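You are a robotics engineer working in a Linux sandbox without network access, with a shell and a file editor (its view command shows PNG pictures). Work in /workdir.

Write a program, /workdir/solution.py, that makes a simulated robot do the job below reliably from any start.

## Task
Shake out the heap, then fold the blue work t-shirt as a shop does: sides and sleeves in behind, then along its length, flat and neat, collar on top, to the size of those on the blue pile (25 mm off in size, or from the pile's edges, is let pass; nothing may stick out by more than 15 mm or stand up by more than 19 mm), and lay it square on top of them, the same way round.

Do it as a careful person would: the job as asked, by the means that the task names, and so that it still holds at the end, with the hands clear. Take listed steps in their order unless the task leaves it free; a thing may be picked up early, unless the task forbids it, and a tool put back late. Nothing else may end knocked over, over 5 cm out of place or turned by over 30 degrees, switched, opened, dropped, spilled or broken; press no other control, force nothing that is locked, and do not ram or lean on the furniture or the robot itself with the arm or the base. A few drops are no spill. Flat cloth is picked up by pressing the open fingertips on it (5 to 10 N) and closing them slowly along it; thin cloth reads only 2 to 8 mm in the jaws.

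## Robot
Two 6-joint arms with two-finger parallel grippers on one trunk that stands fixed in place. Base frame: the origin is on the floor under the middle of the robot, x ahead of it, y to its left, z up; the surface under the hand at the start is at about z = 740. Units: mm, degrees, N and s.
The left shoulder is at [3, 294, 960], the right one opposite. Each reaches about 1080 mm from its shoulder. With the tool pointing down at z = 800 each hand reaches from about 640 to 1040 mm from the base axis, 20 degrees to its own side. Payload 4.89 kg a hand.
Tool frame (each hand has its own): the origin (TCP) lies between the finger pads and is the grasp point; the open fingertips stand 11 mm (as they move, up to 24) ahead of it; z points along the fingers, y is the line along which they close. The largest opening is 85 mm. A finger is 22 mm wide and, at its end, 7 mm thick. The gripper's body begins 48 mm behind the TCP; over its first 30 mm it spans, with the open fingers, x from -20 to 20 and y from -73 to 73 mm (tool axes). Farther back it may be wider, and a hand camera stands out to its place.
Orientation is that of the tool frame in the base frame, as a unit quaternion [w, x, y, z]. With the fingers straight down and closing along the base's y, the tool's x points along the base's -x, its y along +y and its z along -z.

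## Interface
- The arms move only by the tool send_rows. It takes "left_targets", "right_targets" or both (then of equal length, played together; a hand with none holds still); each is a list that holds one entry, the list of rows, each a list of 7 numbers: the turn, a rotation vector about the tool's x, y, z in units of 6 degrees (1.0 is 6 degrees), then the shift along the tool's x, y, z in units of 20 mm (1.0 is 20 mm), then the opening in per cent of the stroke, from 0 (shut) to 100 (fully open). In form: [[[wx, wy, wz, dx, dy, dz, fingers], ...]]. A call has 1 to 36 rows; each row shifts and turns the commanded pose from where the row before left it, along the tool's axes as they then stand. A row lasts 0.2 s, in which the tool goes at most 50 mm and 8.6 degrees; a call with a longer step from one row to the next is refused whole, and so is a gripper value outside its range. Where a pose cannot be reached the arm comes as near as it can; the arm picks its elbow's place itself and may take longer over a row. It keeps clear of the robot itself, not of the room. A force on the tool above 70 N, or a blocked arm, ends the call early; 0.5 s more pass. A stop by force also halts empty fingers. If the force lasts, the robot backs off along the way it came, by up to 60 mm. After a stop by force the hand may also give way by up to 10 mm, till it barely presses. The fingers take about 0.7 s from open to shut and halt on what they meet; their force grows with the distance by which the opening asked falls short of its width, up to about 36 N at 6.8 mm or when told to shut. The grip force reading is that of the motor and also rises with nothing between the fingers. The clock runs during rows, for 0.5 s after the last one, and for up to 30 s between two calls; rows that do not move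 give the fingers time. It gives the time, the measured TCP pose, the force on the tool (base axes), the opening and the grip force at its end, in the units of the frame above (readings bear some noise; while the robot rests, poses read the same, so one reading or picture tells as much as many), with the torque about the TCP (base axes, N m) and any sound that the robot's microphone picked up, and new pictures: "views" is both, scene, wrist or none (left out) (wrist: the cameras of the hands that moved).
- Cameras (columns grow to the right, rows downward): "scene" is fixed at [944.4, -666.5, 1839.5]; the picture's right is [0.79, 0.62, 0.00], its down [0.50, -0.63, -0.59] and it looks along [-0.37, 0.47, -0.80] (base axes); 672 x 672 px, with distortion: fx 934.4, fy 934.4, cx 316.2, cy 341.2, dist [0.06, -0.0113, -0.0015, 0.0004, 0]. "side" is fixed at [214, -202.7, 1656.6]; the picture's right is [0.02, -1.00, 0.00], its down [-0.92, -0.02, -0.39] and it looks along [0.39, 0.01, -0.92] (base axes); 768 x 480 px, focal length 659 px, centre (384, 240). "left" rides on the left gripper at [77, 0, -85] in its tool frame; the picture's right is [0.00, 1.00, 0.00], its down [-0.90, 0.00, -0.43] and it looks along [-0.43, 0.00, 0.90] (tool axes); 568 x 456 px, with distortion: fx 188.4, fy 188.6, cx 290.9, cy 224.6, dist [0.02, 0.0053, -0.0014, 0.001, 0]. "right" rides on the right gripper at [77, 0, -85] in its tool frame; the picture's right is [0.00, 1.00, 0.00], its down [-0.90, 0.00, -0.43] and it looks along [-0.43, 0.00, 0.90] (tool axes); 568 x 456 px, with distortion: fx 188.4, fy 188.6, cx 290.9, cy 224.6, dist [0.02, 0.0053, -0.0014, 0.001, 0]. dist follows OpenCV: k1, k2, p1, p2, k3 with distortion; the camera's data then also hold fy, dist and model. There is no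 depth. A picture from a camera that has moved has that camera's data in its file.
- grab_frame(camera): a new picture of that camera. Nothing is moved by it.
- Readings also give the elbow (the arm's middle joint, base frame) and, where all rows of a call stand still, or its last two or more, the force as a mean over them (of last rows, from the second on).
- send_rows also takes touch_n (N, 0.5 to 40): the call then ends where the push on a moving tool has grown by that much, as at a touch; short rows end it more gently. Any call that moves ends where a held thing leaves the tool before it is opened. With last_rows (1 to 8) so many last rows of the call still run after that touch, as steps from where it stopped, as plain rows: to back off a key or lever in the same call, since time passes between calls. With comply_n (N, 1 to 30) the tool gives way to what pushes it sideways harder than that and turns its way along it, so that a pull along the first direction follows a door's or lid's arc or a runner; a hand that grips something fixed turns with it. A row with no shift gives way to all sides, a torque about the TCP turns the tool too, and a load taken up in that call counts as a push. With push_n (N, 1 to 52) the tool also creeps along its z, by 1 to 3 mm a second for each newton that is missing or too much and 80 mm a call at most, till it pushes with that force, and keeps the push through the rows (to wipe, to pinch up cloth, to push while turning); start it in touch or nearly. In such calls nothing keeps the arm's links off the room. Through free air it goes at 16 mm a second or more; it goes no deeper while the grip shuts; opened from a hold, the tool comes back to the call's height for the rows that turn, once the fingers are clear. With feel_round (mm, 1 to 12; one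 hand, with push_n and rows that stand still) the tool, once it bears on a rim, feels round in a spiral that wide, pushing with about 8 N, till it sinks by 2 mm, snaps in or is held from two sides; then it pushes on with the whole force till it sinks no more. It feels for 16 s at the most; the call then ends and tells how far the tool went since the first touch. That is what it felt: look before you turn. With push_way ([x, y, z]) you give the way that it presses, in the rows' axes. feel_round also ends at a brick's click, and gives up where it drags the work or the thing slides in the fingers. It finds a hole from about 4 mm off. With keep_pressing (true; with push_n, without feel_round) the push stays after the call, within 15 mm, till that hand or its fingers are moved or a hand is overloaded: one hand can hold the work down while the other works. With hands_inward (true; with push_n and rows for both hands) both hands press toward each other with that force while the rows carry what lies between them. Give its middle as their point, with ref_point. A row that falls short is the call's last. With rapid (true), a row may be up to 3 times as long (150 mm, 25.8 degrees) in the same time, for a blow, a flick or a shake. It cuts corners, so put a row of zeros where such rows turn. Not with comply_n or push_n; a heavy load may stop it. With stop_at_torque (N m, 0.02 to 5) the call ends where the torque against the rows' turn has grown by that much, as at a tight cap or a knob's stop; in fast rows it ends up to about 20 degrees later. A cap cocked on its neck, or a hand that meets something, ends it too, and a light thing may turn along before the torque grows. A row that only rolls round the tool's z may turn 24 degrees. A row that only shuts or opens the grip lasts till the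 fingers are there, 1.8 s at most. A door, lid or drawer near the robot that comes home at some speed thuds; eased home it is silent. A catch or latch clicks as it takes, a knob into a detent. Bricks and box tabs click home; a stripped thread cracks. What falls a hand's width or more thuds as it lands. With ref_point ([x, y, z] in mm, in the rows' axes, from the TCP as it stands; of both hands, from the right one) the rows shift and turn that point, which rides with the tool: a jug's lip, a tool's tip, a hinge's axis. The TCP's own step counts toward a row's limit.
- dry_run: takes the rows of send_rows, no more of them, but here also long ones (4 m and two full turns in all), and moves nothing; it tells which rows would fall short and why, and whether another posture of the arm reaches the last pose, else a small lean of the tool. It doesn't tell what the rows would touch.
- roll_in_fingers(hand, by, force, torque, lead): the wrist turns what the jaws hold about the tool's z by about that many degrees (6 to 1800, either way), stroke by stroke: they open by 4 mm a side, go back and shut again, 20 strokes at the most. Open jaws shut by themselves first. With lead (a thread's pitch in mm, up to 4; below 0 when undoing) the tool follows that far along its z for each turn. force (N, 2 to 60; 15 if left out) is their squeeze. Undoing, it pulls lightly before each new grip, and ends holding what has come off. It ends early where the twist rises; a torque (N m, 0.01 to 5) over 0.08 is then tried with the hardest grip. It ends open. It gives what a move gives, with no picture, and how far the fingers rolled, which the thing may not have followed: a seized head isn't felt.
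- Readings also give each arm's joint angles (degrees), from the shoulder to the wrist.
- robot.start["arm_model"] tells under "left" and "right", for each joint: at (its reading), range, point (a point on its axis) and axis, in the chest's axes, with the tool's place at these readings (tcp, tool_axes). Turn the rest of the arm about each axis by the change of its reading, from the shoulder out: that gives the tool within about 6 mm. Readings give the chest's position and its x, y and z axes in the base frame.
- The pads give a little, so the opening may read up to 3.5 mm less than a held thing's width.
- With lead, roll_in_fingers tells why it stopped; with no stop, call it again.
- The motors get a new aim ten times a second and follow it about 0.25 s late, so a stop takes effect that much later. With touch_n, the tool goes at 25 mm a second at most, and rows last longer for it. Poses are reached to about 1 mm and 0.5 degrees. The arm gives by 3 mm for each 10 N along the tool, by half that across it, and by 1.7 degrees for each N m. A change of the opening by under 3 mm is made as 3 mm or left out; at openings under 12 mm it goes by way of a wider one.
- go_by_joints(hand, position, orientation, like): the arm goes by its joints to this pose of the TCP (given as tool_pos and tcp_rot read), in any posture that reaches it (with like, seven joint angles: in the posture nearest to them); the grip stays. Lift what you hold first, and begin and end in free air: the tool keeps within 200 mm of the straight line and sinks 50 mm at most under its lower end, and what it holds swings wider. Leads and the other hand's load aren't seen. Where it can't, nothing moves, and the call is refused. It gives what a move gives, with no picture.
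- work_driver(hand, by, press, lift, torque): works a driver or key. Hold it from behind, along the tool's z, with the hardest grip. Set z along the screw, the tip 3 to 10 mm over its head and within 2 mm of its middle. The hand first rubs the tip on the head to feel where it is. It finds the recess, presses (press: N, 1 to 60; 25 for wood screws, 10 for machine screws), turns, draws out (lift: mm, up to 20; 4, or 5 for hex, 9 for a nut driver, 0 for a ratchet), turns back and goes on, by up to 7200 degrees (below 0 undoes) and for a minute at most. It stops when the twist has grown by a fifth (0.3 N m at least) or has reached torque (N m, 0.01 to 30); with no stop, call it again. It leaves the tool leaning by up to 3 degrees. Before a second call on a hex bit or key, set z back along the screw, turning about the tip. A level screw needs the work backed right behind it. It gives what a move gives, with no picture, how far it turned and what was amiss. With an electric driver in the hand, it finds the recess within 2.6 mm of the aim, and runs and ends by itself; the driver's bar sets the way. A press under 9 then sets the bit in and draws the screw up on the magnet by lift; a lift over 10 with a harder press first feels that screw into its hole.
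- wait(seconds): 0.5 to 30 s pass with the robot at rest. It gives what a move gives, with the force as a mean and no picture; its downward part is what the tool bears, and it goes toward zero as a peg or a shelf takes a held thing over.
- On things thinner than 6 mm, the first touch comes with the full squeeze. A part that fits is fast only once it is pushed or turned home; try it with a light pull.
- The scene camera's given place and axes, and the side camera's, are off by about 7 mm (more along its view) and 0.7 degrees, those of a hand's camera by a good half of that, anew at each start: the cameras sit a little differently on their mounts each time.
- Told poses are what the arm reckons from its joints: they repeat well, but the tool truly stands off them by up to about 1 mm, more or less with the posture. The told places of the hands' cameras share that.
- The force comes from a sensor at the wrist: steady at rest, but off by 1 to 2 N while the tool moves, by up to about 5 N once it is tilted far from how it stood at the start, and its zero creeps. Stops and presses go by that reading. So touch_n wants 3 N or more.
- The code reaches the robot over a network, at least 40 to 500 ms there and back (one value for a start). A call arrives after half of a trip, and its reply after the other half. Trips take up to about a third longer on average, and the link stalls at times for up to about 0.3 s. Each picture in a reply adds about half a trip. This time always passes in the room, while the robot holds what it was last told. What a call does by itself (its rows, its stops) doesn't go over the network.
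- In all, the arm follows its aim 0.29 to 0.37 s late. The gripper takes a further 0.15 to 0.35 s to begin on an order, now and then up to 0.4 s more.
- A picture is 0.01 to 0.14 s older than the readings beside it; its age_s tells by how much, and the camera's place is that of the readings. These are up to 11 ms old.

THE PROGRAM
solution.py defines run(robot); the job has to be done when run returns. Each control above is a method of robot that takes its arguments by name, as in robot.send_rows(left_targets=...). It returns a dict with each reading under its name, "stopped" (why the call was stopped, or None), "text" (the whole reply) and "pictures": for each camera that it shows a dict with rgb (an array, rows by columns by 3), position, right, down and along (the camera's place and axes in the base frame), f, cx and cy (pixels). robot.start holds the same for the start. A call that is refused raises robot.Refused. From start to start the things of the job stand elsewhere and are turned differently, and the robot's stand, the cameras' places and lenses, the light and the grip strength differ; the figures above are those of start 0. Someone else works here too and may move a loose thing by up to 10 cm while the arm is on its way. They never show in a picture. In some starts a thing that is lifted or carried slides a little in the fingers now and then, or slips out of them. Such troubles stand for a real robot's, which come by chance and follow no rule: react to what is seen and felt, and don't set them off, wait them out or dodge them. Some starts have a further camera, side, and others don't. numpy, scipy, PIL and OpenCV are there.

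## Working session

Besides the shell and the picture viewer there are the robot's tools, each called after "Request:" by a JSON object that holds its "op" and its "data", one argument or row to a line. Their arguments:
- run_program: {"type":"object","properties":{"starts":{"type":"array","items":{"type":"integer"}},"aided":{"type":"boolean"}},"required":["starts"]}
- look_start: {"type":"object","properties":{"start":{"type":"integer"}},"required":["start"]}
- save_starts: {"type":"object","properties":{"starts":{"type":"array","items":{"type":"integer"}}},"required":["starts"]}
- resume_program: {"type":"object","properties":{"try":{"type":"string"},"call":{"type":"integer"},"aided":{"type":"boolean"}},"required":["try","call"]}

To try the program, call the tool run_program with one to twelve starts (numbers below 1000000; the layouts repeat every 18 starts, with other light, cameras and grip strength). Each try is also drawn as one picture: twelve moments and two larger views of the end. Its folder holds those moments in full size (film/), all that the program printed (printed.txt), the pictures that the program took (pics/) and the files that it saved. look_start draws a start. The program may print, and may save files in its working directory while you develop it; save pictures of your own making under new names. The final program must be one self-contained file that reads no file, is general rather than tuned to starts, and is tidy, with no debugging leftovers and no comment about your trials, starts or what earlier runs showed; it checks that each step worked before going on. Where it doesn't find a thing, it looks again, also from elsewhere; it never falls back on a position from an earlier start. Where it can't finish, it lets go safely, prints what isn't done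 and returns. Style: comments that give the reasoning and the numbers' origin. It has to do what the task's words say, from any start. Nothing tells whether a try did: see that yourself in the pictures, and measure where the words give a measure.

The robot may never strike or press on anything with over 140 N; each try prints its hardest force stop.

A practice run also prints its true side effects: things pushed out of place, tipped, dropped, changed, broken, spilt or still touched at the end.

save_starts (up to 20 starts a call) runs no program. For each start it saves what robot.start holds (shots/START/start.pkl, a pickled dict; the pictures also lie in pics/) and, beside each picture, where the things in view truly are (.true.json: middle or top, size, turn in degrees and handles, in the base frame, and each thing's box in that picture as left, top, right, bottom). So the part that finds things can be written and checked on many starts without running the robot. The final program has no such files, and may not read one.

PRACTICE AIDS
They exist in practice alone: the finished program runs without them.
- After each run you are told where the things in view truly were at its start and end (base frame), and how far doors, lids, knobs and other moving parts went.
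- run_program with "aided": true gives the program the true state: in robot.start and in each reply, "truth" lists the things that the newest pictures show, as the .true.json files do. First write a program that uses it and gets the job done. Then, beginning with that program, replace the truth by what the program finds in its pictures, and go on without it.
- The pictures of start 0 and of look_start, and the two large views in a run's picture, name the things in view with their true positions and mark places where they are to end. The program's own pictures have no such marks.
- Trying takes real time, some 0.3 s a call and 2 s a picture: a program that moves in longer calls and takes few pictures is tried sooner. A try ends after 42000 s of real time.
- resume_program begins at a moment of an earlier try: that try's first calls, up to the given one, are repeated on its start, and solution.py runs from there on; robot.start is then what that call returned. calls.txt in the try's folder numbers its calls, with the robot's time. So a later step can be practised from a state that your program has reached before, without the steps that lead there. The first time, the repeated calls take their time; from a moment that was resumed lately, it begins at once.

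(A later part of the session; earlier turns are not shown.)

```bash
cd /workdir && wc -l src/*.py && cat src/a_motion.py
```

```text
  301 src/a_motion.py
  114 src/b_vision.py
  202 src/c_find.py
  494 src/d_job.py
    1 src/variants.py
  111 src/z_dev.py
 1223 total
import numpy as np
import cv2
from scipy import ndimage, optimize
from scipy.spatial import distance
from scipy.spatial.transform import Rotation

V = np.array
HANDS = ("left", "right")
OTHER = {"left": "right", "right": "left"}
UP = V([0.0, 0.0, 1.0])
SHOULDER = {"left": V([60.0, 420.0, 960.0]), "right": V([60.0, -420.0, 960.0])}   # where the first two axes cross
TOP = 740.0                      # height of the table, from the robot's description
DEPTH, WIDTH = 820.0, 1142.0     # the table, measured in rectified pictures
HOLD = 24.0                      # pinched cloth leaves the shut fingertips so far ahead of the TCP; positions mean this point


ASLANT = 45


class Trouble(Exception):
    """A step did not work; the caller may try again."""


def unit(v):
    v = V(v, float)
    return v / max(np.linalg.norm(v), 1e-9)


def heading(v):
    return float(np.degrees(np.arctan2(v[1], v[0])))


def towards(deg):
    return V([np.cos(np.radians(deg)), np.sin(np.radians(deg))])


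def wrap(deg, period=360.0):
    return (deg + period / 2) % period - period / 2


def at(xy, height):
    """The point so high over a place on the table."""
    return V([xy[0], xy[1], TOP + height])


# ---------------------------------------------------------------- arms and room

def posture(roll=0.0, lean=0.0, azimuth=0.0):
    """Tool axes: pointing down, rolled about the vertical, then leant toward an azimuth."""
    e = np.stack(np.broadcast_arrays(azimuth, -V(lean), V(roll) - azimuth), -1)
    return Rotation.from_euler("ZYZ", e, degrees=True).as_matrix() @ np.diag([-1.0, 1.0, -1.0])


def roll_of(axes):
    q = Rotation.from_matrix(axes @ np.diag([-1.0, 1.0, -1.0])).as_quat()
    return wrap(float(np.degrees(2 * np.arctan2(q[2], q[3]))))


def bearing(hand, p):
    return heading(p - SHOULDER[hand])


def arm_shape(hand, p, axes):
    """Balls that cover the arm (n x m x 3, radii m) and its margin to the joint limits, for n tool poses.

    Link lengths come from robot.start["arm_model"]; the elbow is up, as at the start.
    """
    s = 1 if hand == "left" else -1
    base = SHOULDER[hand]
    x, y, z = axes[:, :, 0], axes[:, :, 1], axes[:, :, 2]
    p = p - HOLD * z
    w3 = p - 242 * z
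    d = w3 - base
    r = np.hypot(d[:, 0], d[:, 1])
    a = np.arctan2(d[:, 1], d[:, 0]) + s * np.arcsin(134 / np.maximum(r, 135))
    out = np.stack([np.cos(a), np.sin(a), 0 * a], 1)
    inward = s * np.stack([np.sin(a), -np.cos(a), 0 * a], 1)
    zr, zi = (z * out).sum(1), (z * inward).sum(1)
    n = np.maximum(np.hypot(zr, z[:, 2]), 1e-6)
    link = (zr[:, None] * UP - z[:, 2:] * out) / n[:, None]
    w2 = w3 - 100 * link
    w1 = w2 - 127 * inward
    er, eu = ((w1 - base) * out).sum(1), w1[:, 2] - base[2]
    reach = np.hypot(er, eu)
    q3 = np.arccos(np.clip((reach ** 2 - 425 ** 2 - 392 ** 2) / (2 * 425 * 392), -1, 1))
    q2 = np.arctan2(er, eu) - np.arctan2(392 * np.sin(q3), 425 + 392 * np.cos(q3))
    q4 = np.degrees(q2 + q3 + np.arctan2(link[:, 2], (link * out).sum(1)))
    q5 = np.degrees(np.arctan2(n, zi))
    q6 = np.degrees(np.arctan2((np.cross(link, x) * z).sum(1), -(link * x).sum(1)))
    elbow = base + 425 * (np.sin(q2)[:, None] * out + np.cos(q2)[:, None] * UP) + 7 * inward
    parts = [(base + 138 * inward,) * 2 + (87, 1), (base + 138 * inward, elbow + 131 * inward, 72, 5),
             (elbow, elbow, 64, 1), (elbow, w1, 46, 7),
             (w1 - 18 * inward, w2, 50, 3), (w2 - 15 * link, w3, 48, 3), (w3 - 15 * z, p - 105 * z, 46, 4),
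             (p - 55 * z - 45 * y, p - 55 * z + 45 * y, 27, 3), (p + 77 * x - 90 * z,) * 2 + (26, 1),
             (p + 8 * z,) * 2 + (16, 1)]
    balls = np.stack([u + (w - u) * t for u, w, _, k in parts for t in np.linspace(0, 1, k)], 1)
    radii = V([float(rad) for _, _, rad, k in parts for _ in range(k)])
    # A degree from a limit counts as 3 mm; the wrist also stays 20 degrees off its straight (singular) pose.
    margin = np.min([2 * (815 - reach), r - 198, 3 * (163 - np.degrees(q3)), 3 * (q5 - 20), 3 * (162 - q5),
                     3 * (170 - abs(q6)), 3 * (q4 + 20), 3 * (250 - q4)], 0)
    return balls, radii, margin


# Keep-out boxes from the table's near left corner (x ahead, y left, z from the floor), triangulated with
# the hand cameras: back wall, right wall, the rack on the left, the wall shelf, its two brackets, and the
# motorbike that stands on a lift behind the left elbow.
ROOM = V([[[DEPTH, -3000, 0], [3000, 3000, 3000]], [[-3000, -3000, 0], [3000, -WIDTH, 3000]],
          [[360, 8, 0], [900, 900, 1780]], [[588, -1050, 1455], [900, -95, 2300]],
          [[680, -241, 1320], [900, -211, 1460]], [[680, -935, 1320], [900, -905, 1460]],
          [[-1200, 70, 1100], [-420, 2500, 1900]]], float)


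def room_gap(balls, radii, corner):
    q = balls - V([corner[0], corner[1], 0.0])
    gap = np.min([np.linalg.norm(np.maximum(np.maximum(lo - q, q - hi), 0), axis=2) for lo, hi in ROOM], 0)
    # All but the fingertips stay off the table; its height is known well, so 20 mm of the margin are waived.
    over = balls[:, :-1, 2] - radii[:-1] - TOP + 20
    return np.minimum((gap - radii).min(1), over.min(1))


def arms_gap(a, b, radii):
    """Least distance between each of the shapes a and the one shape b; both are known well, so 20 mm are added."""
    gaps = distance.cdist(b, a.reshape(-1, 3)) - radii[:, None]
    return (gaps.min(0).reshape(len(a), -1) - radii).min(1) + 20


def crowding(gap):
    """Cost of a clearance: none from 45 mm on, steep below 15 mm."""
    return (np.maximum(45 - gap, 0) / 15) ** 2 + 3 * np.maximum(15 - gap, 0)


LEANS = V([(0, 0)] + [(t, a) for t in range(12, 97, 12) for a in range(-180, 180, 45 if t < 20 else 20)], float)


def finger_reach(opening):
    """How far the fingertips stand ahead of the TCP: 11 mm open, 24 mm shut, on the arc of their linkage."""
    return float(np.interp(opening, [0, 25, 40, 60, 75, 85], [24, 24, 22.8, 19, 14.5, 11]))


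class Arms:
    """Moves both hands along straight legs and leans the tools so that the arms clear the room."""

    def __init__(self, robot):
        self.robot, self.last = robot, robot.start
        self.opening = {h: 0.0 if self.width(h) < 12 else min(self.width(h), 85.0) for h in HANDS}
        self.corner = None

    def pos(self, hand):
        return self.last[hand + "_tool_pos"] + HOLD * self.axes(hand)[:, 2]

    def axes(self, hand):
        return Rotation.from_quat(np.roll(self.last[hand + "_tcp_rot"], -1)).as_matrix()

    def force(self, hand):
        return V(self.last[hand + "_force"], float)

    def width(self, hand):
        return self.last[hand + "_gripper_width"]

    def cost(self, hand, p, axes):
        balls, radii, margin = arm_shape(hand, p, axes)
        return crowding(room_gap(balls, radii, self.corner)) + crowding(margin)

    def effort(self, hand, p):
        """How hard a point is to reach with a lean that still allows a pinch."""
        leans = LEANS[LEANS[:, 0] <= 36]
        return float((self.cost(hand, p, posture(0, *leans.T)) + (leans[:, 0] / 15) ** 2).min())

    def pair_costs(self, ways):
        """For poses {hand: (places, axes, costs)}, the cost of each left one with each right one."""
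        ways = {**{hand: (self.pos(hand), self.axes(hand)[None], 0) for hand in HANDS}, **ways}
        own = [cost + self.cost(hand, p, axes) for hand, (p, axes, cost) in ways.items()]
        (left, radii, _), (right, _, _) = [arm_shape(hand, *way[:2]) for hand, way in ways.items()]
        return own[0][:, None] + own[1] + crowding(V([arms_gap(right, balls, radii) for balls in left]))

    def easiest(self, ways):
        """The numbers of the poses that best clear the room and each other."""
        costs = self.pair_costs(ways)
        return {hand: i for hand, i in zip(HANDS, np.unravel_index(costs.argmin(), costs.shape)) if hand in ways}

    def _knots(self, legs):
        """Cuts the legs into pieces of at most 140 mm, at whose ends the lean can be chosen."""
        now = {h: dict(p=self.pos(h), roll=roll_of(self.axes(h)), axes=self.axes(h), open=self.opening[h])
               for h in HANDS}
        knots = [dict(now)]
        for leg in legs:
            end = {}
            for h in HANDS:
                way = leg.get(h, {})
                axes = way.get("axes", None if "p" in way or "roll" in way else "keep")
                roll = roll_of(axes) if isinstance(axes, np.ndarray) else way.get("roll", now[h]["roll"])
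                end[h] = dict(p=V(way.get("p", now[h]["p"]), float), roll=roll, axes=axes,
                              open=way.get("open", now[h]["open"]))
            # The last joint cannot pass half a turn from the way the arm points.
            rolls = {h: [bearing(h, w["p"]) + wrap(w["roll"] - bearing(h, w["p"])) for w in (now[h], end[h])] for h in HANDS}
            n = 1 + int(max(max(np.linalg.norm(end[h]["p"] - now[h]["p"]) / 140, np.ptp(rolls[h]) / 60) for h in HANDS))
            for i in range(1, n + 1):
                knot = dict(step=leg.get("step", 46.0), rows=leg.get("rows", 1) / n, beyond=leg.get("beyond", 0))
                for h in HANDS:
                    a, b = now[h], end[h]
                    free = i < n and not isinstance(b["axes"], str)
                    knot[h] = dict(b, p=a["p"] + (b["p"] - a["p"]) * i / n, axes=None if free else b["axes"],
                                   roll=np.interp(i, (0, n), rolls[h]))
                knots.append(knot)
            now = end
        return knots

    @staticmethod
    def _choices(before, way, last, stiff):
        """The tool axes that a hand may have at a knot, and the cost of turning from each of the last ones to each."""
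        if isinstance(way["axes"], str):
            return last, np.where(np.eye(len(last)), 0, np.inf)
        axes = posture(way["roll"], *LEANS.T) if way["axes"] is None else way["axes"][None]
        trace = last.reshape(-1, 9) @ axes.reshape(-1, 9).T
        turn = np.degrees(np.arccos(np.clip((trace - 1) / 2, -1, 1)))
        room = 14 + np.linalg.norm(way["p"] - before["p"]) / 8
        # Thick cloth bends over a fingertip, but it buckles if the pads turn in its plane.
        aslant = axes[:, :2, 2] @ towards(way["roll"]) if stiff else 0
        return axes, (turn / room) ** 2 + 3.5 * (1 + axes[:, 2, 2]) + ASLANT * aslant ** 2

    def _lean(self, knots):
        """The cheapest chain of tool axes for both hands over the knots: clear, upright and without quick turns."""
        options, total, back = [[knots[0][h]["axes"][None] for h in HANDS]], np.zeros((1, 1)), []
        for before, knot in zip(knots, knots[1:]):
            axes, turns = zip(*[self._choices(before[h], knot[h], last, knot["beyond"]) for h, last in zip(HANDS, options[-1])])
            by_right = total[:, :, None] + turns[1]
            by_left = by_right.min(1)[:, None] + turns[0][:, :, None]
            total = by_left.min(0) + self.pair_costs({h: (knot[h]["p"], a, 0) for h, a in zip(HANDS, axes)})
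            options.append(axes)
            back.append((by_left.argmin(0), by_right.argmin(1)))
        picks = [np.unravel_index(total.argmin(), total.shape)]
        for from_left, from_right in back[::-1]:
            left = from_left[picks[0]]
            picks.insert(0, (left, from_right[left, picks[0][1]]))
        return {h: [axes[i][pick[i]] for axes, pick in zip(options, picks)] for i, h in enumerate(HANDS)}

    def plan(self, legs, turn=8.3):
        """Poses and openings of each row, and the least clearance to the room, the limits and the other arm."""
        knots = self._knots(legs)
        moving = [h for h in HANDS if any(h in leg for leg in legs)]
        chain = self._lean(knots)
        track = {h: [] for h in HANDS}
        for i in range(1, len(knots)):
            a, b = knots[i - 1], knots[i]
            for h in HANDS:
                # Thick cloth stands out stiffly before it bends; a lean toward its faces must not shift that bend.
                face = np.append(towards(b[h]["roll"] + 90), 0)
                b[h]["p"] = b[h]["p"] - b["beyond"] * (chain[h][i][:, 2] @ face) * face
            spin = {h: Rotation.from_matrix(chain[h][i - 1].T @ chain[h][i]).as_rotvec() for h in HANDS}
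            n = int(np.ceil(max([b["rows"]] + [np.linalg.norm(b[h]["p"] - a[h]["p"]) / b["step"] for h in HANDS]
                                + [np.degrees(np.linalg.norm(spin[h])) / turn for h in HANDS])))
            for h in HANDS:
                track[h] += [(a[h]["p"] + (b[h]["p"] - a[h]["p"]) * k / n,
                              chain[h][i - 1] @ Rotation.from_rotvec(spin[h] * k / n).as_matrix(), b[h]["open"])
                             for k in range(1, n + 1)]
        shapes = {h: arm_shape(h, V([t[0] for t in track[h]]), V([t[1] for t in track[h]])) for h in HANDS}
        radii = shapes["left"][1]
        gaps = dict(room=min(room_gap(shapes[h][0], radii, self.corner).min() for h in moving),
                    limits=min(shapes[h][2].min() for h in moving),
                    arms=min(arms_gap(a[None], b, radii)[0] for a, b in zip(shapes["left"][0], shapes["right"][0])))
        return {h: track[h] for h in moving}, gaps

    def move(self, *legs, look=False, **options):
        """Each leg gives for a hand p, roll or axes, and open (mm); and step (mm a row) or rows."""
        track, gaps = self.plan(legs, 16.0 if options.get("rapid") else 8.3)
        now = [arm_shape(h, self.pos(h), self.axes(h)[None]) for h in track]
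        # An arm that already stands too near may still move away.
        if gaps["room"] < min([3] + [room_gap(balls, radii, self.corner)[0] - 1 for balls, radii, _ in now]):
            raise Trouble("no way that is clear of the furniture")
        if min(gaps["limits"], gaps["arms"]) < -40:
            raise Trouble("no way that the arms can go")
        count = len(next(iter(track.values())))
        for first in range(0, count, 36):
            call = dict(options)
            for h, poses in track.items():
                p, axes, rows = self.pos(h), self.axes(h), []
                if first:
                    p, axes = track[h][first - 1][:2]
                for q, turned, opening in poses[first:first + 36]:
                    spin = Rotation.from_matrix(axes.T @ turned).as_rotvec(degrees=True)
                    shift = axes.T @ (q - p - HOLD * (turned - axes)[:, 2])
                    rows.append([float(v) for v in (*spin / 6, *shift / 20, opening / 0.85)])
                    p, axes, self.opening[h] = q, turned, opening
                call[h + "_targets"] = [rows]
            if look and first + 36 >= count:
                call["views"] = "wrist"
            self._call(call)
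            if self.last["stopped"]:
                break
        return self.last

    def send(self, hands, rows, **options):
        """The same rows, as they are, for some hands."""
        self._call({**{hand + "_targets": [rows] for hand in hands}, **options})
        self.opening.update({hand: rows[-1][6] * 0.85 for hand in hands})

    def _call(self, call):
        try:
            self.last = self.robot.send_rows(**call)
        except self.robot.Refused as refusal:
            raise Trouble(f"a move was refused ({refusal})")
```

```bash
cd /workdir && cat src/b_vision.py src/c_find.py
```

```text
# ---------------------------------------------------------------- seeing the table from above

CELL = 2.0                       # mm a cell of the map; a hand camera resolves about 4 mm from its lookout
ORIGIN = V([80.0, -920.0])
GRID = ORIGIN + CELL * np.stack(np.mgrid[:620, :800], -1)
PILE_TOP = 39.0                  # two folded shirts, by triangulation


def cell(xy):
    """Column and row of a place, as OpenCV counts them."""
    return (V(xy, float) - ORIGIN)[..., ::-1] / CELL


def sample(layer, xy):
    col, row = np.moveaxis(cell(xy), -1, 0)
    return ndimage.map_coordinates(layer, [row, col], order=1, output=float)


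def across(direction):
    """The direction a quarter turn to the left."""
    return V([-direction[1], direction[0]])


def project(camera, points):
    """Pixels and depths of points; those behind the lens or beyond its model land far outside."""
    q = (points - V(camera["position"])) @ V([camera["right"], camera["down"], camera["along"]]).T
    depth = np.maximum(q[..., 2], 1.0)
    x, y = q[..., 0] / depth, q[..., 1] / depth
    r2 = x * x + y * y
    k1, k2, p1, p2, k3 = camera.get("dist", [0.0] * 5)
    gain = 1 + r2 * (k1 + r2 * (k2 + r2 * k3))
    u = camera["cx"] + camera["f"] * (x * gain + 2 * p1 * x * y + p2 * (r2 + 2 * x * x))
    v = camera["cy"] + camera.get("fy", camera["f"]) * (y * gain + 2 * p2 * x * y + p1 * (r2 + 2 * y * y))
    return np.where((r2 > 7)[..., None], -1e4, np.stack([u, v], -1)), depth


def own_outline(arms, hand):
    """Mask of what the robot hides of a hand's picture: that hand's fingers and the other arm."""
    camera = arms.last["pictures"][hand]
    hidden = np.zeros(camera["rgb"].shape[:2], np.uint8)
    half = arms.width(hand) / 2
    tip = finger_reach(2 * half) + 3
    for s in (-1, 1):
        pad = [(x, s * y, z) for x in (-13, 13) for y in (half - 4, half + 14) for z in (tip, tip - 45)]
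        link = [(x, s * y, z) for x in (-18, 18) for y, z in ((half - 3, tip - 38), (half + 22, tip - 38), (8, -55), (75, -55))]
        for part in (pad, link):
            pixels = project(camera, arms.last[hand + "_tool_pos"] + V(part) @ arms.axes(hand).T)[0]
            cv2.fillConvexPoly(hidden, cv2.convexHull(pixels[pixels[:, 0] > -1e3].astype(np.int32)), 1)
    hidden[int(0.7 * len(hidden)):] = 1
    other = OTHER[hand]
    balls, radii, _ = arm_shape(other, arms.pos(other), arms.axes(other)[None])
    eye = V(camera["position"])
    for ball, radius in zip(balls[0], radii + 22):
        side = unit(np.cross(ball - eye, UP))
        rim = towards(np.arange(0, 360, 30)).T @ V([side, unit(np.cross(ball - eye, side))])
        pixels = project(camera, ball + radius * rim)[0]
        if (pixels[:, 0] > -1e3).any():
            cv2.fillConvexPoly(hidden, cv2.convexHull(pixels[pixels[:, 0] > -1e3].astype(np.int32)), 1)
    return hidden


def tint_of(rgb):
    """How blue each pixel is, whatever the brightness."""
    red, _, blue = np.moveaxis(cv2.GaussianBlur(rgb, (0, 0), 0.8) + 3, -1, 0)
    return (blue - red) / (blue + red)


class View:
    """A hand camera's picture, laid onto a level plane so high over the table."""

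    def __init__(self, camera, hidden, height):
        self.camera, self.height = camera, height
        pixels = project(camera, np.dstack([GRID, np.full(GRID.shape[:2], TOP + height)]))[0].astype(np.float32)
        self.rgb = cv2.remap(camera["rgb"].astype(np.float32), pixels, None, cv2.INTER_LINEAR)
        self.seen = cv2.erode(cv2.remap(1 - hidden, pixels, None, cv2.INTER_NEAREST), np.ones((5, 5))) > 0
        # Most of the view is grey table, which gives the camera's colour cast.
        tint = tint_of(self.rgb)
        self.tint = tint - np.median(tint[self.seen & (abs(tint) < 0.15)])
        # Tint is about 0.4 on the shirts, 0 on the table and the white print, and -0.3 on the orange print.
        self.blue = np.clip(self.tint / 0.2 - 0.5, 0, 1) * self.seen

    def behind(self, pile):
        """The cells that the pile covers from this camera, whose error grows with the distance."""
        eye = V(self.camera["position"])
        corners = pile.corners(12 + np.linalg.norm(pile.centre - eye[:2]) / 35)
        corners = np.vstack([corners, pile.point(pile.length / 2 + 32, V([-95, 95]))])
        shadow = [eye[:2] + (corners - eye[:2]) * (eye[2] - TOP - self.height) / (eye[2] - TOP - z) for z in (0, PILE_TOP)]
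        return polygon(cv2.convexHull(np.vstack(shadow).astype(np.float32))[:, 0])


def polygon(corners):
    mask = np.zeros(GRID.shape[:2], np.uint8)
    cv2.fillPoly(mask, [np.round(cell(corners) * 16).astype(np.int32)], 1, shift=4)
    return mask > 0


def find_table(views):
    """The near left corner: where the table's rectangle runs along most brightness steps."""
    rows, cols = int(DEPTH / CELL), int(WIDTH / CELL)
    score = 0
    for view in views:
        grey = np.log(view.rgb.mean(2) + 12)
        plain = ndimage.binary_erosion(view.seen & (view.tint < 0.2), iterations=6)
        # Steps are averaged over 80 mm along an edge, which cancels the stains, and capped, so that length counts.
        ahead, aside = [np.minimum(abs(ndimage.uniform_filter1d(
            plain * ndimage.gaussian_filter(grey, 2.5, order=order), 40, axis)), 0.025)
            for order, axis in (((1, 0), 1), ((0, 1), 0))]
        ahead, aside = np.cumsum(ahead, 1), np.cumsum(aside, 0)
        ahead, aside = ahead[:, cols:] - ahead[:, :-cols], aside[rows:] - aside[:-rows]
        score = score + ahead[rows:] + ahead[:-rows] + aside[:, cols:] + aside[:, :-cols]
    row, col = np.unravel_index(ndimage.gaussian_filter(score, 2).argmax(), score.shape)
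    return GRID[row, col + cols]


# ---------------------------------------------------------------- finding the pile and the shirt

# Sizes of the work shirt, measured on it lying flat and on the pile. Places along it count from the back of the neck.
LENGTH, HEM, PRINT = 660.0, 475.0, 258.0     # length, width and the middle of the chest print
FOLDED = (340.0, 272.0)          # a shirt on the pile, from its fold to its shoulders; the collar adds 25


class Rect:
    """A rectangle on the table; its axis points to the collar."""

    def __init__(self, centre, axis, length, width):
        self.centre, self.axis, self.length, self.width = V(centre, float), unit(axis), length, width

    def point(self, along, aside=0.0):
        return self.centre + np.multiply.outer(along, self.axis) + np.multiply.outer(aside, across(self.axis))

    def corners(self, margin=0.0):
        return self.point(V([1, 1, -1, -1]) * (self.length / 2 + margin), V([1, -1, -1, 1]) * (self.width / 2 + margin))

    def local(self, points):
        return (points - self.centre) @ V([self.axis, across(self.axis)]).T

    def beyond(self, points):
        """How far points lie outside; negative inside."""
        return (abs(self.local(points)) - V([self.length, self.width]) / 2).max(-1)


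def disc(radius):
    return cv2.getStructuringElement(cv2.MORPH_ELLIPSE, (2 * int(radius / CELL) + 1,) * 2)


def morph(mask, operation, radius):
    return cv2.morphologyEx(mask.astype(np.uint8), operation, disc(radius)) > 0


def largest(mask):
    labels = ndimage.label(mask)[0]
    return labels == 1 + np.bincount(labels.ravel(), minlength=2)[1:].argmax()


class Cloth:
    """The blue cloth in some views, within a region and leaving out what a box on the table covers."""

    def __init__(self, views, region, box=None, earlier=None):
        seen = V([view.seen & region & (box is None or ~view.behind(box)) for view in views])
        blue = V([view.blue for view in views])
        if earlier:
            # An earlier look stands in for what is hidden now.
            blue, seen = np.where(seen, blue, earlier.all), seen | earlier.seen
        self.seen = seen.any(0)
        mean = (blue * seen).sum(0) / np.maximum(seen.sum(0), 1)
        # What stands up hides table behind it, elsewhere for each camera: cloth is only where all agree.
        filled = V([ndimage.binary_fill_holes(morph(layer > 0.5, cv2.MORPH_CLOSE, 10)) for layer in blue * seen])
        self.all = morph(self.seen & (filled | ~seen).all(0), cv2.MORPH_OPEN, 6)
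        self.any = filled.any(0)
        self.mask = largest(self.all)
        self.points = GRID[self.mask]
        self.area = len(self.points) * CELL ** 2
        inner = morph(self.all, cv2.MORPH_ERODE, 12)
        self.ink = inner & self.seen & (mean < 0.5)
        # For edges the cameras are averaged, which halves their errors.
        self.cover = np.where(self.seen, np.maximum(mean, inner), np.nan)

    def edge(self, starts, direction, reach):
        """How far from each start the cloth ends, along a direction; NaN where no end is seen."""
        values = sample(self.cover, np.atleast_2d(starts)[:, None] + np.arange(reach)[:, None] * direction)
        first = (values > 0.5).argmin(1)
        return np.where((first > 0) & (values[np.arange(len(first)), first] <= 0.5), first - 0.5, np.nan)

    def print_centre(self, region):
        """The middle of the chest print, or None if under half of its 12000 square mm show."""
        ink = GRID[self.ink & region]
        return ink.mean(0) if len(ink) * CELL ** 2 > 6000 else None

    def fit(self, rect):
        """Moves a rectangle's four sides onto the cloth's edges; stray points, where other cloth touches, count little."""
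        for _ in range(2):
            found = []
            for side, out in enumerate((rect.axis, across(rect.axis), -rect.axis, -across(rect.axis))):
                half, span = (rect.width / 2, rect.length) if side % 2 else (rect.length / 2, rect.width)
                places = np.linspace(-0.4, 0.4, 17) * span
                gaps = self.edge(rect.centre + (half - 35) * out + places[:, None] * across(out), out, 75) - 35
                found += [(side, place, gap) for place, gap in zip(places, gaps) if np.isfinite(gap)]
            if len(found) < 20:
                return None
            side, place, gap = V(found).T
            x = optimize.least_squares(lambda x: np.append(x[side.astype(int)] - x[4] * place - gap, x[:4] / 10),
                                       np.zeros(5), loss="cauchy", f_scale=3).x
            rect = Rect(rect.point((x[0] - x[2]) / 2, (x[1] - x[3]) / 2), rect.axis + x[4] * across(rect.axis),
                        rect.length + x[0] + x[2], rect.width + x[1] + x[3])
        return rect

    def facing(self, rect, sign):
        """The rectangle turned so that the print lies on the given side of its middle; None without a print."""
        centre = self.print_centre(polygon(rect.corners()))
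        if centre is None:
            return None
        return Rect(rect.centre, rect.axis * sign * np.sign(rect.local(centre)[0]), rect.length, rect.width)

    def tip(self, score):
        """The end of the cloth where a score of its points is highest, and the way out of the cloth there."""
        end = self.points[score > score.max() - 3].mean(0)
        end = self.points[np.linalg.norm(self.points - end, axis=1).argmin()]
        return end, unit(end - self.points[np.linalg.norm(self.points - end, axis=1) < 55].mean(0))

    def tip_near(self, place, out):
        """The end that sticks out farthest along a direction, within 60 mm of a place."""
        return self.tip(self.points @ out - 1000 * (np.linalg.norm(self.points - place, axis=1) > 60))


def find_pile(cloth, last=None):
    """The pile is the printed blue rectangle with bare table round it."""
    coarse = 4
    layer = cv2.resize(cloth.all.astype(np.float32), None, fx=1 / coarse, fy=1 / coarse, interpolation=cv2.INTER_AREA)
    places = GRID[coarse // 2::coarse, coarse // 2::coarse]
    offsets = CELL * coarse * np.stack(np.mgrid[-36:37, -36:37], -1)
    # Somebody may shift it by 100 mm, but no farther.
    far = 0 if last is None else np.linalg.norm(places - last.centre, axis=2) > 130
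    best = (0.6, None)
    for angle in range(0, 180, 5):
        beyond = Rect((0, 0), towards(angle), *FOLDED).beyond(offsets)
        inside, ring = beyond < -5, (beyond > 12) & (beyond < 40)
        score = cv2.filter2D(layer, -1, inside / inside.sum() - ring / ring.sum(), borderType=cv2.BORDER_CONSTANT) - far
        if score.max() > best[0]:
            best = score.max(), Rect(places.reshape(-1, 2)[score.argmax()], towards(angle), *FOLDED)
    rect = best[1] and cloth.fit(best[1])
    rect = rect and cloth.facing(rect, -1)
    # The outline is that of both shirts, and the lower one lies turned by 3 degrees to the right.
    return rect and Rect(rect.centre, towards(heading(rect.axis) + 1.4), rect.length, rect.width)


def lobe_score(cloth):
    """How far each point sticks out from the cloth's bulk: most at the end of a sleeve or at a corner."""
    # The bulk stands high, so it is taken with all that it hides from either camera.
    depth = ndimage.distance_transform_edt(cloth.any & morph(cloth.mask, cv2.MORPH_DILATE, 50))
    return (ndimage.distance_transform_edt(depth < 0.6 * depth.max()) * CELL)[cloth.mask]


def far_corners(cloth, angle):
    """The left and the right corner of the cloth's end at a heading."""
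    return [cloth.tip(cloth.points @ towards(angle + turn))[0] for turn in (40, -40)]


def find_hem(cloth):
    """The hem's left and right corner, if it lies open and away from the robot: a square end of the shirt's width."""
    best = (0.86, None)
    points = cloth.points[::3]
    for angle in range(-40, 41, 2):
        ahead, left = towards(angle), across(towards(angle))
        along = points @ ahead
        aside = points[along > along.max() - 130] @ left
        if HEM - 55 < np.ptp(aside) < HEM + 40:
            band = np.stack(np.meshgrid(along.max() - np.arange(2, 130, 4), np.linspace(aside.min(), aside.max(), 50)), -1)
            cover = sample(cloth.cover, band @ V([ahead, left]))
            best = max(best, (np.nanmean(cover), angle), key=lambda option: option[0])
    if best[1] is None:
        return None
    ends = far_corners(cloth, best[1])
    return ends if HEM - 65 < np.linalg.norm(ends[0] - ends[1]) < HEM + 30 else None


def find_flat(cloth):
    """The body's rectangle, if the shirt lies flat and on its back, with the hem away from the robot."""
    hem, centre = far_corners(cloth, -10), cloth.print_centre(cloth.mask)
    axis = across(unit(hem[0] - hem[1]))
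    # Only the half below the sleeves has straight sides.
    lower = cloth.fit(Rect(np.mean(hem, 0) + 160 * axis, axis, 320, HEM))
    if lower is None or centre is None or abs(lower.width - HEM) > 25:
        return None
    along, aside = lower.local(centre)
    if abs(along + lower.length / 2 + PRINT - LENGTH) > 45 or abs(aside) > 35:
        return None
    body = Rect(lower.point(along + PRINT - LENGTH / 2), lower.axis, LENGTH, lower.width)
    # 130 mm from the middle, the shoulders' edge is 20 mm short of the neck.
    return body if sample(cloth.mask, body.point(LENGTH / 2 - 55, V([-130, 130]))).min() > 0.5 else None


def find_strip(cloth):
    """The shirt with its sides folded in: a full rectangle of its whole length, print up."""
    centre, size, angle = cv2.minAreaRect(cloth.points.astype(np.float32))
    rect = Rect(centre, towards(angle + 90 * (size[1] > size[0])), max(size), min(size))
    if not LENGTH - 130 < rect.length < LENGTH + 35 or rect.width > FOLDED[1] + 40 or cloth.area < 0.8 * rect.length * rect.width:
        return None
    rect = cloth.fit(rect)
    rect = rect and cloth.facing(rect, 1)
    if rect is None or abs(wrap(heading(rect.axis) - 90)) > 40:
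        return None
    # The collar may hang over the table's edge and the hem may touch the pile, so the print gives the place.
    along = rect.local(cloth.print_centre(cloth.mask))[0]
    return Rect(rect.point(along + PRINT - LENGTH / 2), rect.axis, LENGTH, rect.width)


def peak_height(camera, pile):
    """How high the blue cloth stands over the pile's top, from a camera that looks level across it."""
    height, aside = np.mgrid[120:-10:-1.0, -300:300:2.0]
    plane = pile.centre + aside[..., None] * across(unit(pile.centre - camera["position"][:2]))
    pixels = project(camera, np.dstack([plane, TOP + PILE_TOP + height]))[0].astype(np.float32)
    tint = tint_of(cv2.remap(camera["rgb"].astype(np.float32), pixels, None, cv2.INTER_LINEAR))
    # The top rows show the grey wall. The cloth's rim shines, which costs the outline 3 mm.
    return 3 + height[largest(morph(tint - np.median(tint[:25]) > 0.18, cv2.MORPH_OPEN, 2))].max(initial=0)
```

```bash
cd /workdir && sed -n 1,260p src/d_job.py
```

```text
# ---------------------------------------------------------------- handling cloth

PINCH = 44.0        # opening for a pinch: it gathers a pleat that holds, and takes little of the shirt's width
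DEEP_PINCH = 64.0   # lower plies slide less than the top one; from this opening all four rise into the jaws
PRESS = 8.0         # N, within the 5 to 10 that flat cloth calls for
LENS, LENS_DOWN = V([77.0, 0.0, -85.0]), V([-0.90, 0.0, -0.43])      # a hand camera in its tool's axes
INSET = 20.0        # a pinch this far from an edge is safely on the cloth, and the rim is too short to flop over


class Handler:
    """Looks at the table, pinches cloth and carries it."""

    def __init__(self, robot):
        self.robot, self.arms = robot, Arms(robot)
        self.pile, self.table, self.cloth, self.holding = None, None, None, set()
        self.span, self.twist = 0.0, {}
        self.covered = False         # whether the shirt may lie on the pile

    def spot(self, x, y):
        """A place on the table, from its near left corner."""
        return self.arms.corner + V([x, y])

    def go(self, *legs, **options):
        stopped = self.arms.move(*legs, **options)["stopped"]
        # Cloth reads 2 mm or more in the jaws, empty jaws under 1 mm.
        for hand in sorted(self.holding):
            if self.arms.width(hand) < 1.0:
                raise Trouble(f"the cloth slipped out of the {hand} hand")
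        if stopped and "touch_n" not in options:
            raise Trouble(stopped)

    def views(self, hands=HANDS, height=3.0):
        return [View(self.arms.last["pictures"][hand], own_outline(self.arms, hand), height) for hand in hands]

    def lookout(self, hand, x, y):
        """From here a camera sees the table from 245 mm nearer to 420 mm farther, clear of its own fingers.

        Where the arm does not reach so far, the hand stays back and leans more.
        """
        ways = [dict(p=at(self.spot(x - 11 * more, y), 526), axes=posture(0, 10 + more, 0), open=50) for more in (0, 5, 10)]
        return next((way for way in ways if self.arms.cost(hand, way["p"], way["axes"][None])[0] < 2), ways[-1])

    def find_room(self):
        """The start pictures show the table's left edge; a look from higher up then shows all of it."""
        self.arms.corner = V([160.0, find_table(self.views(height=0))[1]])
        self.go(dict(left=self.lookout("left", 240, -300), right=self.lookout("right", 240, -800)), look=True)
        self.arms.corner = find_table(self.views(height=0))
        self.table = polygon(self.spot(0, 0) + V([[-30, 0], [DEPTH, 0], [DEPTH, -WIDTH], [-30, -WIDTH]]))

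    def overview(self, shift=0):
        """Both cameras look at the whole table: finds the pile anew and gives the cloth that lies beside it."""
        self.go(dict(left=self.lookout("left", 219 + shift, -250), right=self.lookout("right", 219 + shift, -830)), look=True)
        # The pile's rounded rim shows 9 mm below its top.
        pile = not self.covered and find_pile(Cloth(self.views(["right"], PILE_TOP - 9), self.table), self.pile)
        # The shirt may touch the pile and blur its outline, so a new measure counts only if it is sound or far off.
        if pile and (self.pile is None or abs(pile.width - FOLDED[1]) < 6 or np.linalg.norm(pile.centre - self.pile.centre) > 14):
            self.pile = pile
        if self.pile is None:
            raise Trouble("the blue pile is not to be seen")
        return self.loose_cloth(HANDS, needed=not self.covered)

    def loose_cloth(self, hands, needed=True):
        self.cloth = Cloth(self.views(hands), self.table, self.pile)
        # Even the heap covers twice as much.
        if self.cloth.area > 15000:
            return self.cloth
        if needed:
            raise Trouble("too little of the shirt is to be seen")
        return None

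    def grip_axes(self, grips, turns):
        """Tool axes for pinches {hand: (point, roll)}: fingertips level, and as upright as reach allows."""
        turn, lean = V([(turn, lean) for turn in turns for lean in range(-36, 37, 6)]).T
        ways = {}
        for hand, (point, wanted) in grips.items():
            roll = wanted + turn
            axes = posture(roll, lean, roll)
            fingers = np.minimum(*[self.pile.beyond(point + s * 30 * axes[:, :2, 1]) for s in (-1, 1)])
            ways[hand] = at(point, 3), axes, (1.5 * (lean / 12) ** 2 + (wrap(roll) / 90) ** 2 + (wrap(turn, 180) / 45) ** 2
                                              + (np.maximum(25 - fingers, 0) / 8) ** 2)
        return {hand: ways[hand][1][i] for hand, i in self.arms.easiest(ways).items()}

    def over(self, points, axes, height, opening=PINCH):
        """A leg that puts the open fingertips so high over points; of a leaning pad, 22 mm wide, the lower corner."""
        return {hand: dict(p=at(point, height + 9 * np.hypot(*axes[hand][:2, 2]))
                           + (HOLD - finger_reach(opening)) * axes[hand][:, 2], axes=axes[hand], open=opening)
                for hand, point in points.items()}

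    def hover(self, grips, sights, turns=(0,)):
        """Brings the hands near their pinches, with the given places in sight; gives their axes and what each sees."""
        axes = self.grip_axes(grips, turns)
        leg = self.over({hand: grip[0] for hand, grip in grips.items()}, axes, 85)
        shifts = V([(x, y, z) for x in (-40, 0, 40) for y in (-40, 0, 40) for z in (0, 35, 80)])
        ways = {}
        for hand in grips:
            places = leg[hand]["p"] + shifts
            lens = places + axes[hand] @ (LENS - (0, 0, HOLD))
            # The fingers begin just below the picture's middle, so the places are to lie 25 mm above it.
            below = ((V([at(sight, 0) for sight in sights[hand]]) - lens[:, None]) @ axes[hand] @ LENS_DOWN).max(1)
            ways[hand] = (places, np.tile(axes[hand], (len(shifts), 1, 1)),
                          (np.maximum(below + 25, 0) / 8) ** 2 + (shifts ** 2).sum(1) / 70 ** 2)
        self.go({hand: dict(leg[hand], p=ways[hand][0][i]) for hand, i in self.arms.easiest(ways).items()}, look=True)
        return axes, {hand: Cloth(self.views([hand]), self.table, self.pile, self.cloth) for hand in grips}

    def pinch(self, points, axes, height=4.0, opening=PINCH):
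        """Presses the open fingertips on the cloth and closes them slowly along it."""
        legs = [self.over(points, axes, h, opening) for h in (60, height + 10, height)]
        self.go(*legs)
        for hand in points:
            if np.linalg.norm((self.arms.pos(hand) - legs[-1][hand]["p"])[:2]) > 15:
                raise Trouble(f"the {hand} hand does not reach its place")
        # The tool goes no deeper once the grip shuts, so the push is built up first.
        # Rows that only close would each wait for the fingers; 1 mm to and fro keeps the closing even.
        count = 2 * round(opening / 22)
        steps = [(1.0, 0)] * 4 + [(1 - i / count, (-1) ** i) for i in range(1, count + 1)] + [(0, 0)]
        self.arms.send(points, [[0, 0, 0, shift / 20, 0, 0, part * opening / 0.85] for part, shift in steps], push_n=PRESS)
        # The fingers rub on the table and shut fully only when the push is taken off: the arm has given by 3 mm.
        self.arms.send(points, [[0, 0, 0, 0, 0, -1.5 / 20, 0]] * 2 + [[0] * 7])
        self.holding |= set(points)
        for hand in points:
            if self.arms.width(hand) < 1.0:
                raise Trouble(f"the {hand} hand caught no cloth")
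        middle, angle, self.span = self.grip_line()
        self.twist = {hand: wrap(roll_of(self.arms.axes(hand)) - angle) for hand in HANDS}

    def pinch_tips(self, tips):
        """Pinches ends of the cloth {hand: (end, way out)}, after a second look from close by."""
        axes, close = self.hover({hand: (end - INSET * out, heading(out) + 90) for hand, (end, out) in tips.items()},
                                 {hand: [end, end - INSET * out] for hand, (end, out) in tips.items()},
                                 turns=[half + turn for half in (0, 180) for turn in (0, -22, 22, -45, 45)])
        points = {}
        for hand, (end, out) in tips.items():
            seen, way = close[hand].tip_near(end, out)
            if np.linalg.norm(seen - end) > 45:
                raise Trouble("the cloth is no longer where it was seen")
            points[hand] = seen - INSET * unit(out + way)
        self.pinch(points, axes)

    def grip_line(self):
        """The middle between the hands, the heading from the right one to the left one, and their distance."""
        left, right = self.arms.pos("left"), self.arms.pos("right")
        return (left + right)[:2] / 2, heading(left - right), float(np.linalg.norm(left - right))

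    def line(self, middle, height, angle=90.0, **leg):
        """A leg with both hands on a level line, each keeping its roll to the cloth and its fingers off the pile."""
        for hand, side in zip(HANDS, (1, -1)):
            point = middle + side * self.span / 2 * towards(angle)
            floor = PILE_TOP + 6 if self.pile.beyond(point) < 15 else 0
            leg[hand] = dict(p=at(point, max(height, floor)), roll=wrap(self.twist[hand] + angle))
        return leg

    def stretch(self, most):
        """Draws the hands apart till the cloth between them pulls with 3 N."""
        middle, angle, span = self.grip_line()
        step = np.append(towards(angle), 0) * max(most - span, 4) / 2
        self.go({hand: dict(p=self.arms.pos(hand) + side * step, axes=self.arms.axes(hand))
                 for hand, side in zip(HANDS, (1, -1))}, touch_n=3)
        self.span = self.grip_line()[2]

    def release(self, hands, *legs, opening=26, way=(0, 0), then=None, look=False):
        """After some last legs: opens a little, draws the fingers out of the cloth, also along a level way, and rises."""
        self.holding -= set(hands)
        back = {hand: (legs[-1][hand]["p"] if legs else self.arms.pos(hand)) + np.append(way, 0) for hand in hands}
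        beyond = legs[-1].get("beyond", 0) if legs else 0
        # Opened wide at once, the inner finger would push a ridge into the cloth. Leaning fingers leave along their length.
        self.go(*legs, dict(rows=2 * bool(legs), beyond=beyond),
                dict({hand: dict(open=opening) for hand in hands}, rows=4, beyond=beyond),
                dict({hand: dict(p=back[hand] + 38 * UP, axes="keep") for hand in hands}, step=20, beyond=beyond + 38),
                {hand: dict(p=back[hand] + 110 * UP, open=45) for hand in hands}, then or dict(rows=0), look=look)

    def put_down(self, hands):
        """Draws what these hands hold onto the free part of the table, so that it trails away from the robot."""
        lanes = dict(left=-200, right=-480)
        aside = dict(left=self.lookout("left", 240, -150), right=self.lookout("right", 219, -900))
        self.holding = set()
        self.go({hand: dict(p=self.arms.pos(hand) + 60 * UP) for hand in hands},
                *[dict(aside, **{hand: dict(p=at(self.spot(x, lanes[hand] - more), height), roll=0) for hand in hands})
                  for x, more, height in ((420, 80, 520), (110, 0, 60))])
        self.release(hands)

    def let_go(self):
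        """After trouble: opens the hands, and first lays down what still hangs from them; True if there was any."""
        held = [hand for hand in self.holding if self.arms.width(hand) >= 1.0 and self.arms.pos(hand)[2] > TOP + 120]
        low = [hand for hand in HANDS if hand not in held and self.arms.pos(hand)[2] < TOP + 120]
        self.holding = set()
        if low:
            self.release(low)
        if held:
            self.put_down(held)
        return bool(held)


# ---------------------------------------------------------------- the job

ROUNDS, PUSH = 16, 30
END_H, LAND, TAUT, END_X, TURN, LINE, STIFF, OVER = 27, 203, 3, -155, 0.8, -8, 16, 56
REDO = 1
STRIP = 272.0       # width after the side folds; hanging for the last fold widens the shoulders to the pile's width
FOLD_AT = 120.0     # and this far beyond the print's middle, which gives the pile's length


class Job(Handler):

    def __init__(self, robot):
        super().__init__(robot)
        self.best_end, self.tried = None, []     # the heading of a good end to begin with; ends that did not serve

    def first_grip(self, cloth):
        """The end to lift the shirt by: one that the left hand reaches, and that has not failed before."""
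        score = lobe_score(cloth) if self.best_end is None else cloth.points @ towards(self.best_end)
        self.best_end = None
        for _ in range(8):
            end, out = cloth.tip(score - sum(1000 * (np.linalg.norm(cloth.points - p, axis=1) < 70) for p in self.tried))
            self.tried.append(end)
            if self.arms.effort("left", at(end, 6)) < 15:
                return end, out
        raise Trouble("no end of the shirt is within reach")

    def spread(self, cloth):
        """Finds the two sleeves, shakes the shirt out by them and lays it down with the hem away from the robot.

        Hanging from a sleeve, the lowest part is the other sleeve or the far corner of the hem. Held by that as
        well and laid down, either the hem lies open or the other sleeve sticks out ahead, near the right hand.
        """
        self.pinch_tips(dict(left=self.first_grip(cloth)))
        anchor = self.spot(150, -60)
        self.go(dict(left=dict(p=at(self.arms.pos("left"), 130)), right=self.lookout("right", 219, -900)),
                dict(left=dict(p=at(self.spot(400, -540), 766), roll=0)), dict(left={}, rows=2),
                dict(left=dict(p=at(self.spot(360, -480), 666))),
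                dict(left=dict(p=at(anchor, 306)), right=self.lookout("right", 300, -600)), look=True)
        self.tried = []
        cloth = self.loose_cloth(["right"])
        end = cloth.tip(cloth.points @ unit(self.spot(400, -540) - anchor))
        for _ in range(3):
            self.pinch_tips(dict(right=end))
            self.shake_and_lay()
            cloth = self.loose_cloth(["right"])
            end = cloth.tip(cloth.points @ towards(-20))
            # The sleeves' ends are 700 mm apart. With less, or with the end near the left hand, that hand has no sleeve.
            if find_hem(cloth) or self.span < 620 or self.arms.pos("left")[1] - end[0][1] < self.span / 2:
                break
        self.best_end = None if find_hem(cloth) else -20
        self.covered = False
        self.release(["left"])

    def shake_and_lay(self):
        middle, high = self.spot(310, -500), 616
        # The pinches are at least as far apart along the cloth as they are now.
        self.span, self.twist = self.grip_line()[2] - 20, dict(left=-90, right=-90)
        self.go(dict(right=dict(p=at(self.arms.pos("right"), 80))), self.line(middle, high))
        self.stretch(770)
        self.span -= 30
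        strokes = [self.line(middle + (35 * s, 0), high + 40 * s, step=130) for s in (1, -1, 1, -1)]
        self.go(self.line(middle, high), *[leg for stroke in strokes for leg in (stroke, dict(rows=1))],
                self.line(middle, high), rapid=True)
        self.span += 24
        y = -self.span / 2
        self.go(*[self.line(self.spot(x, y - aside), height) for x, aside, height in ((590, 190, 556), (320, 145, 276), (85, 100, 40))])
```

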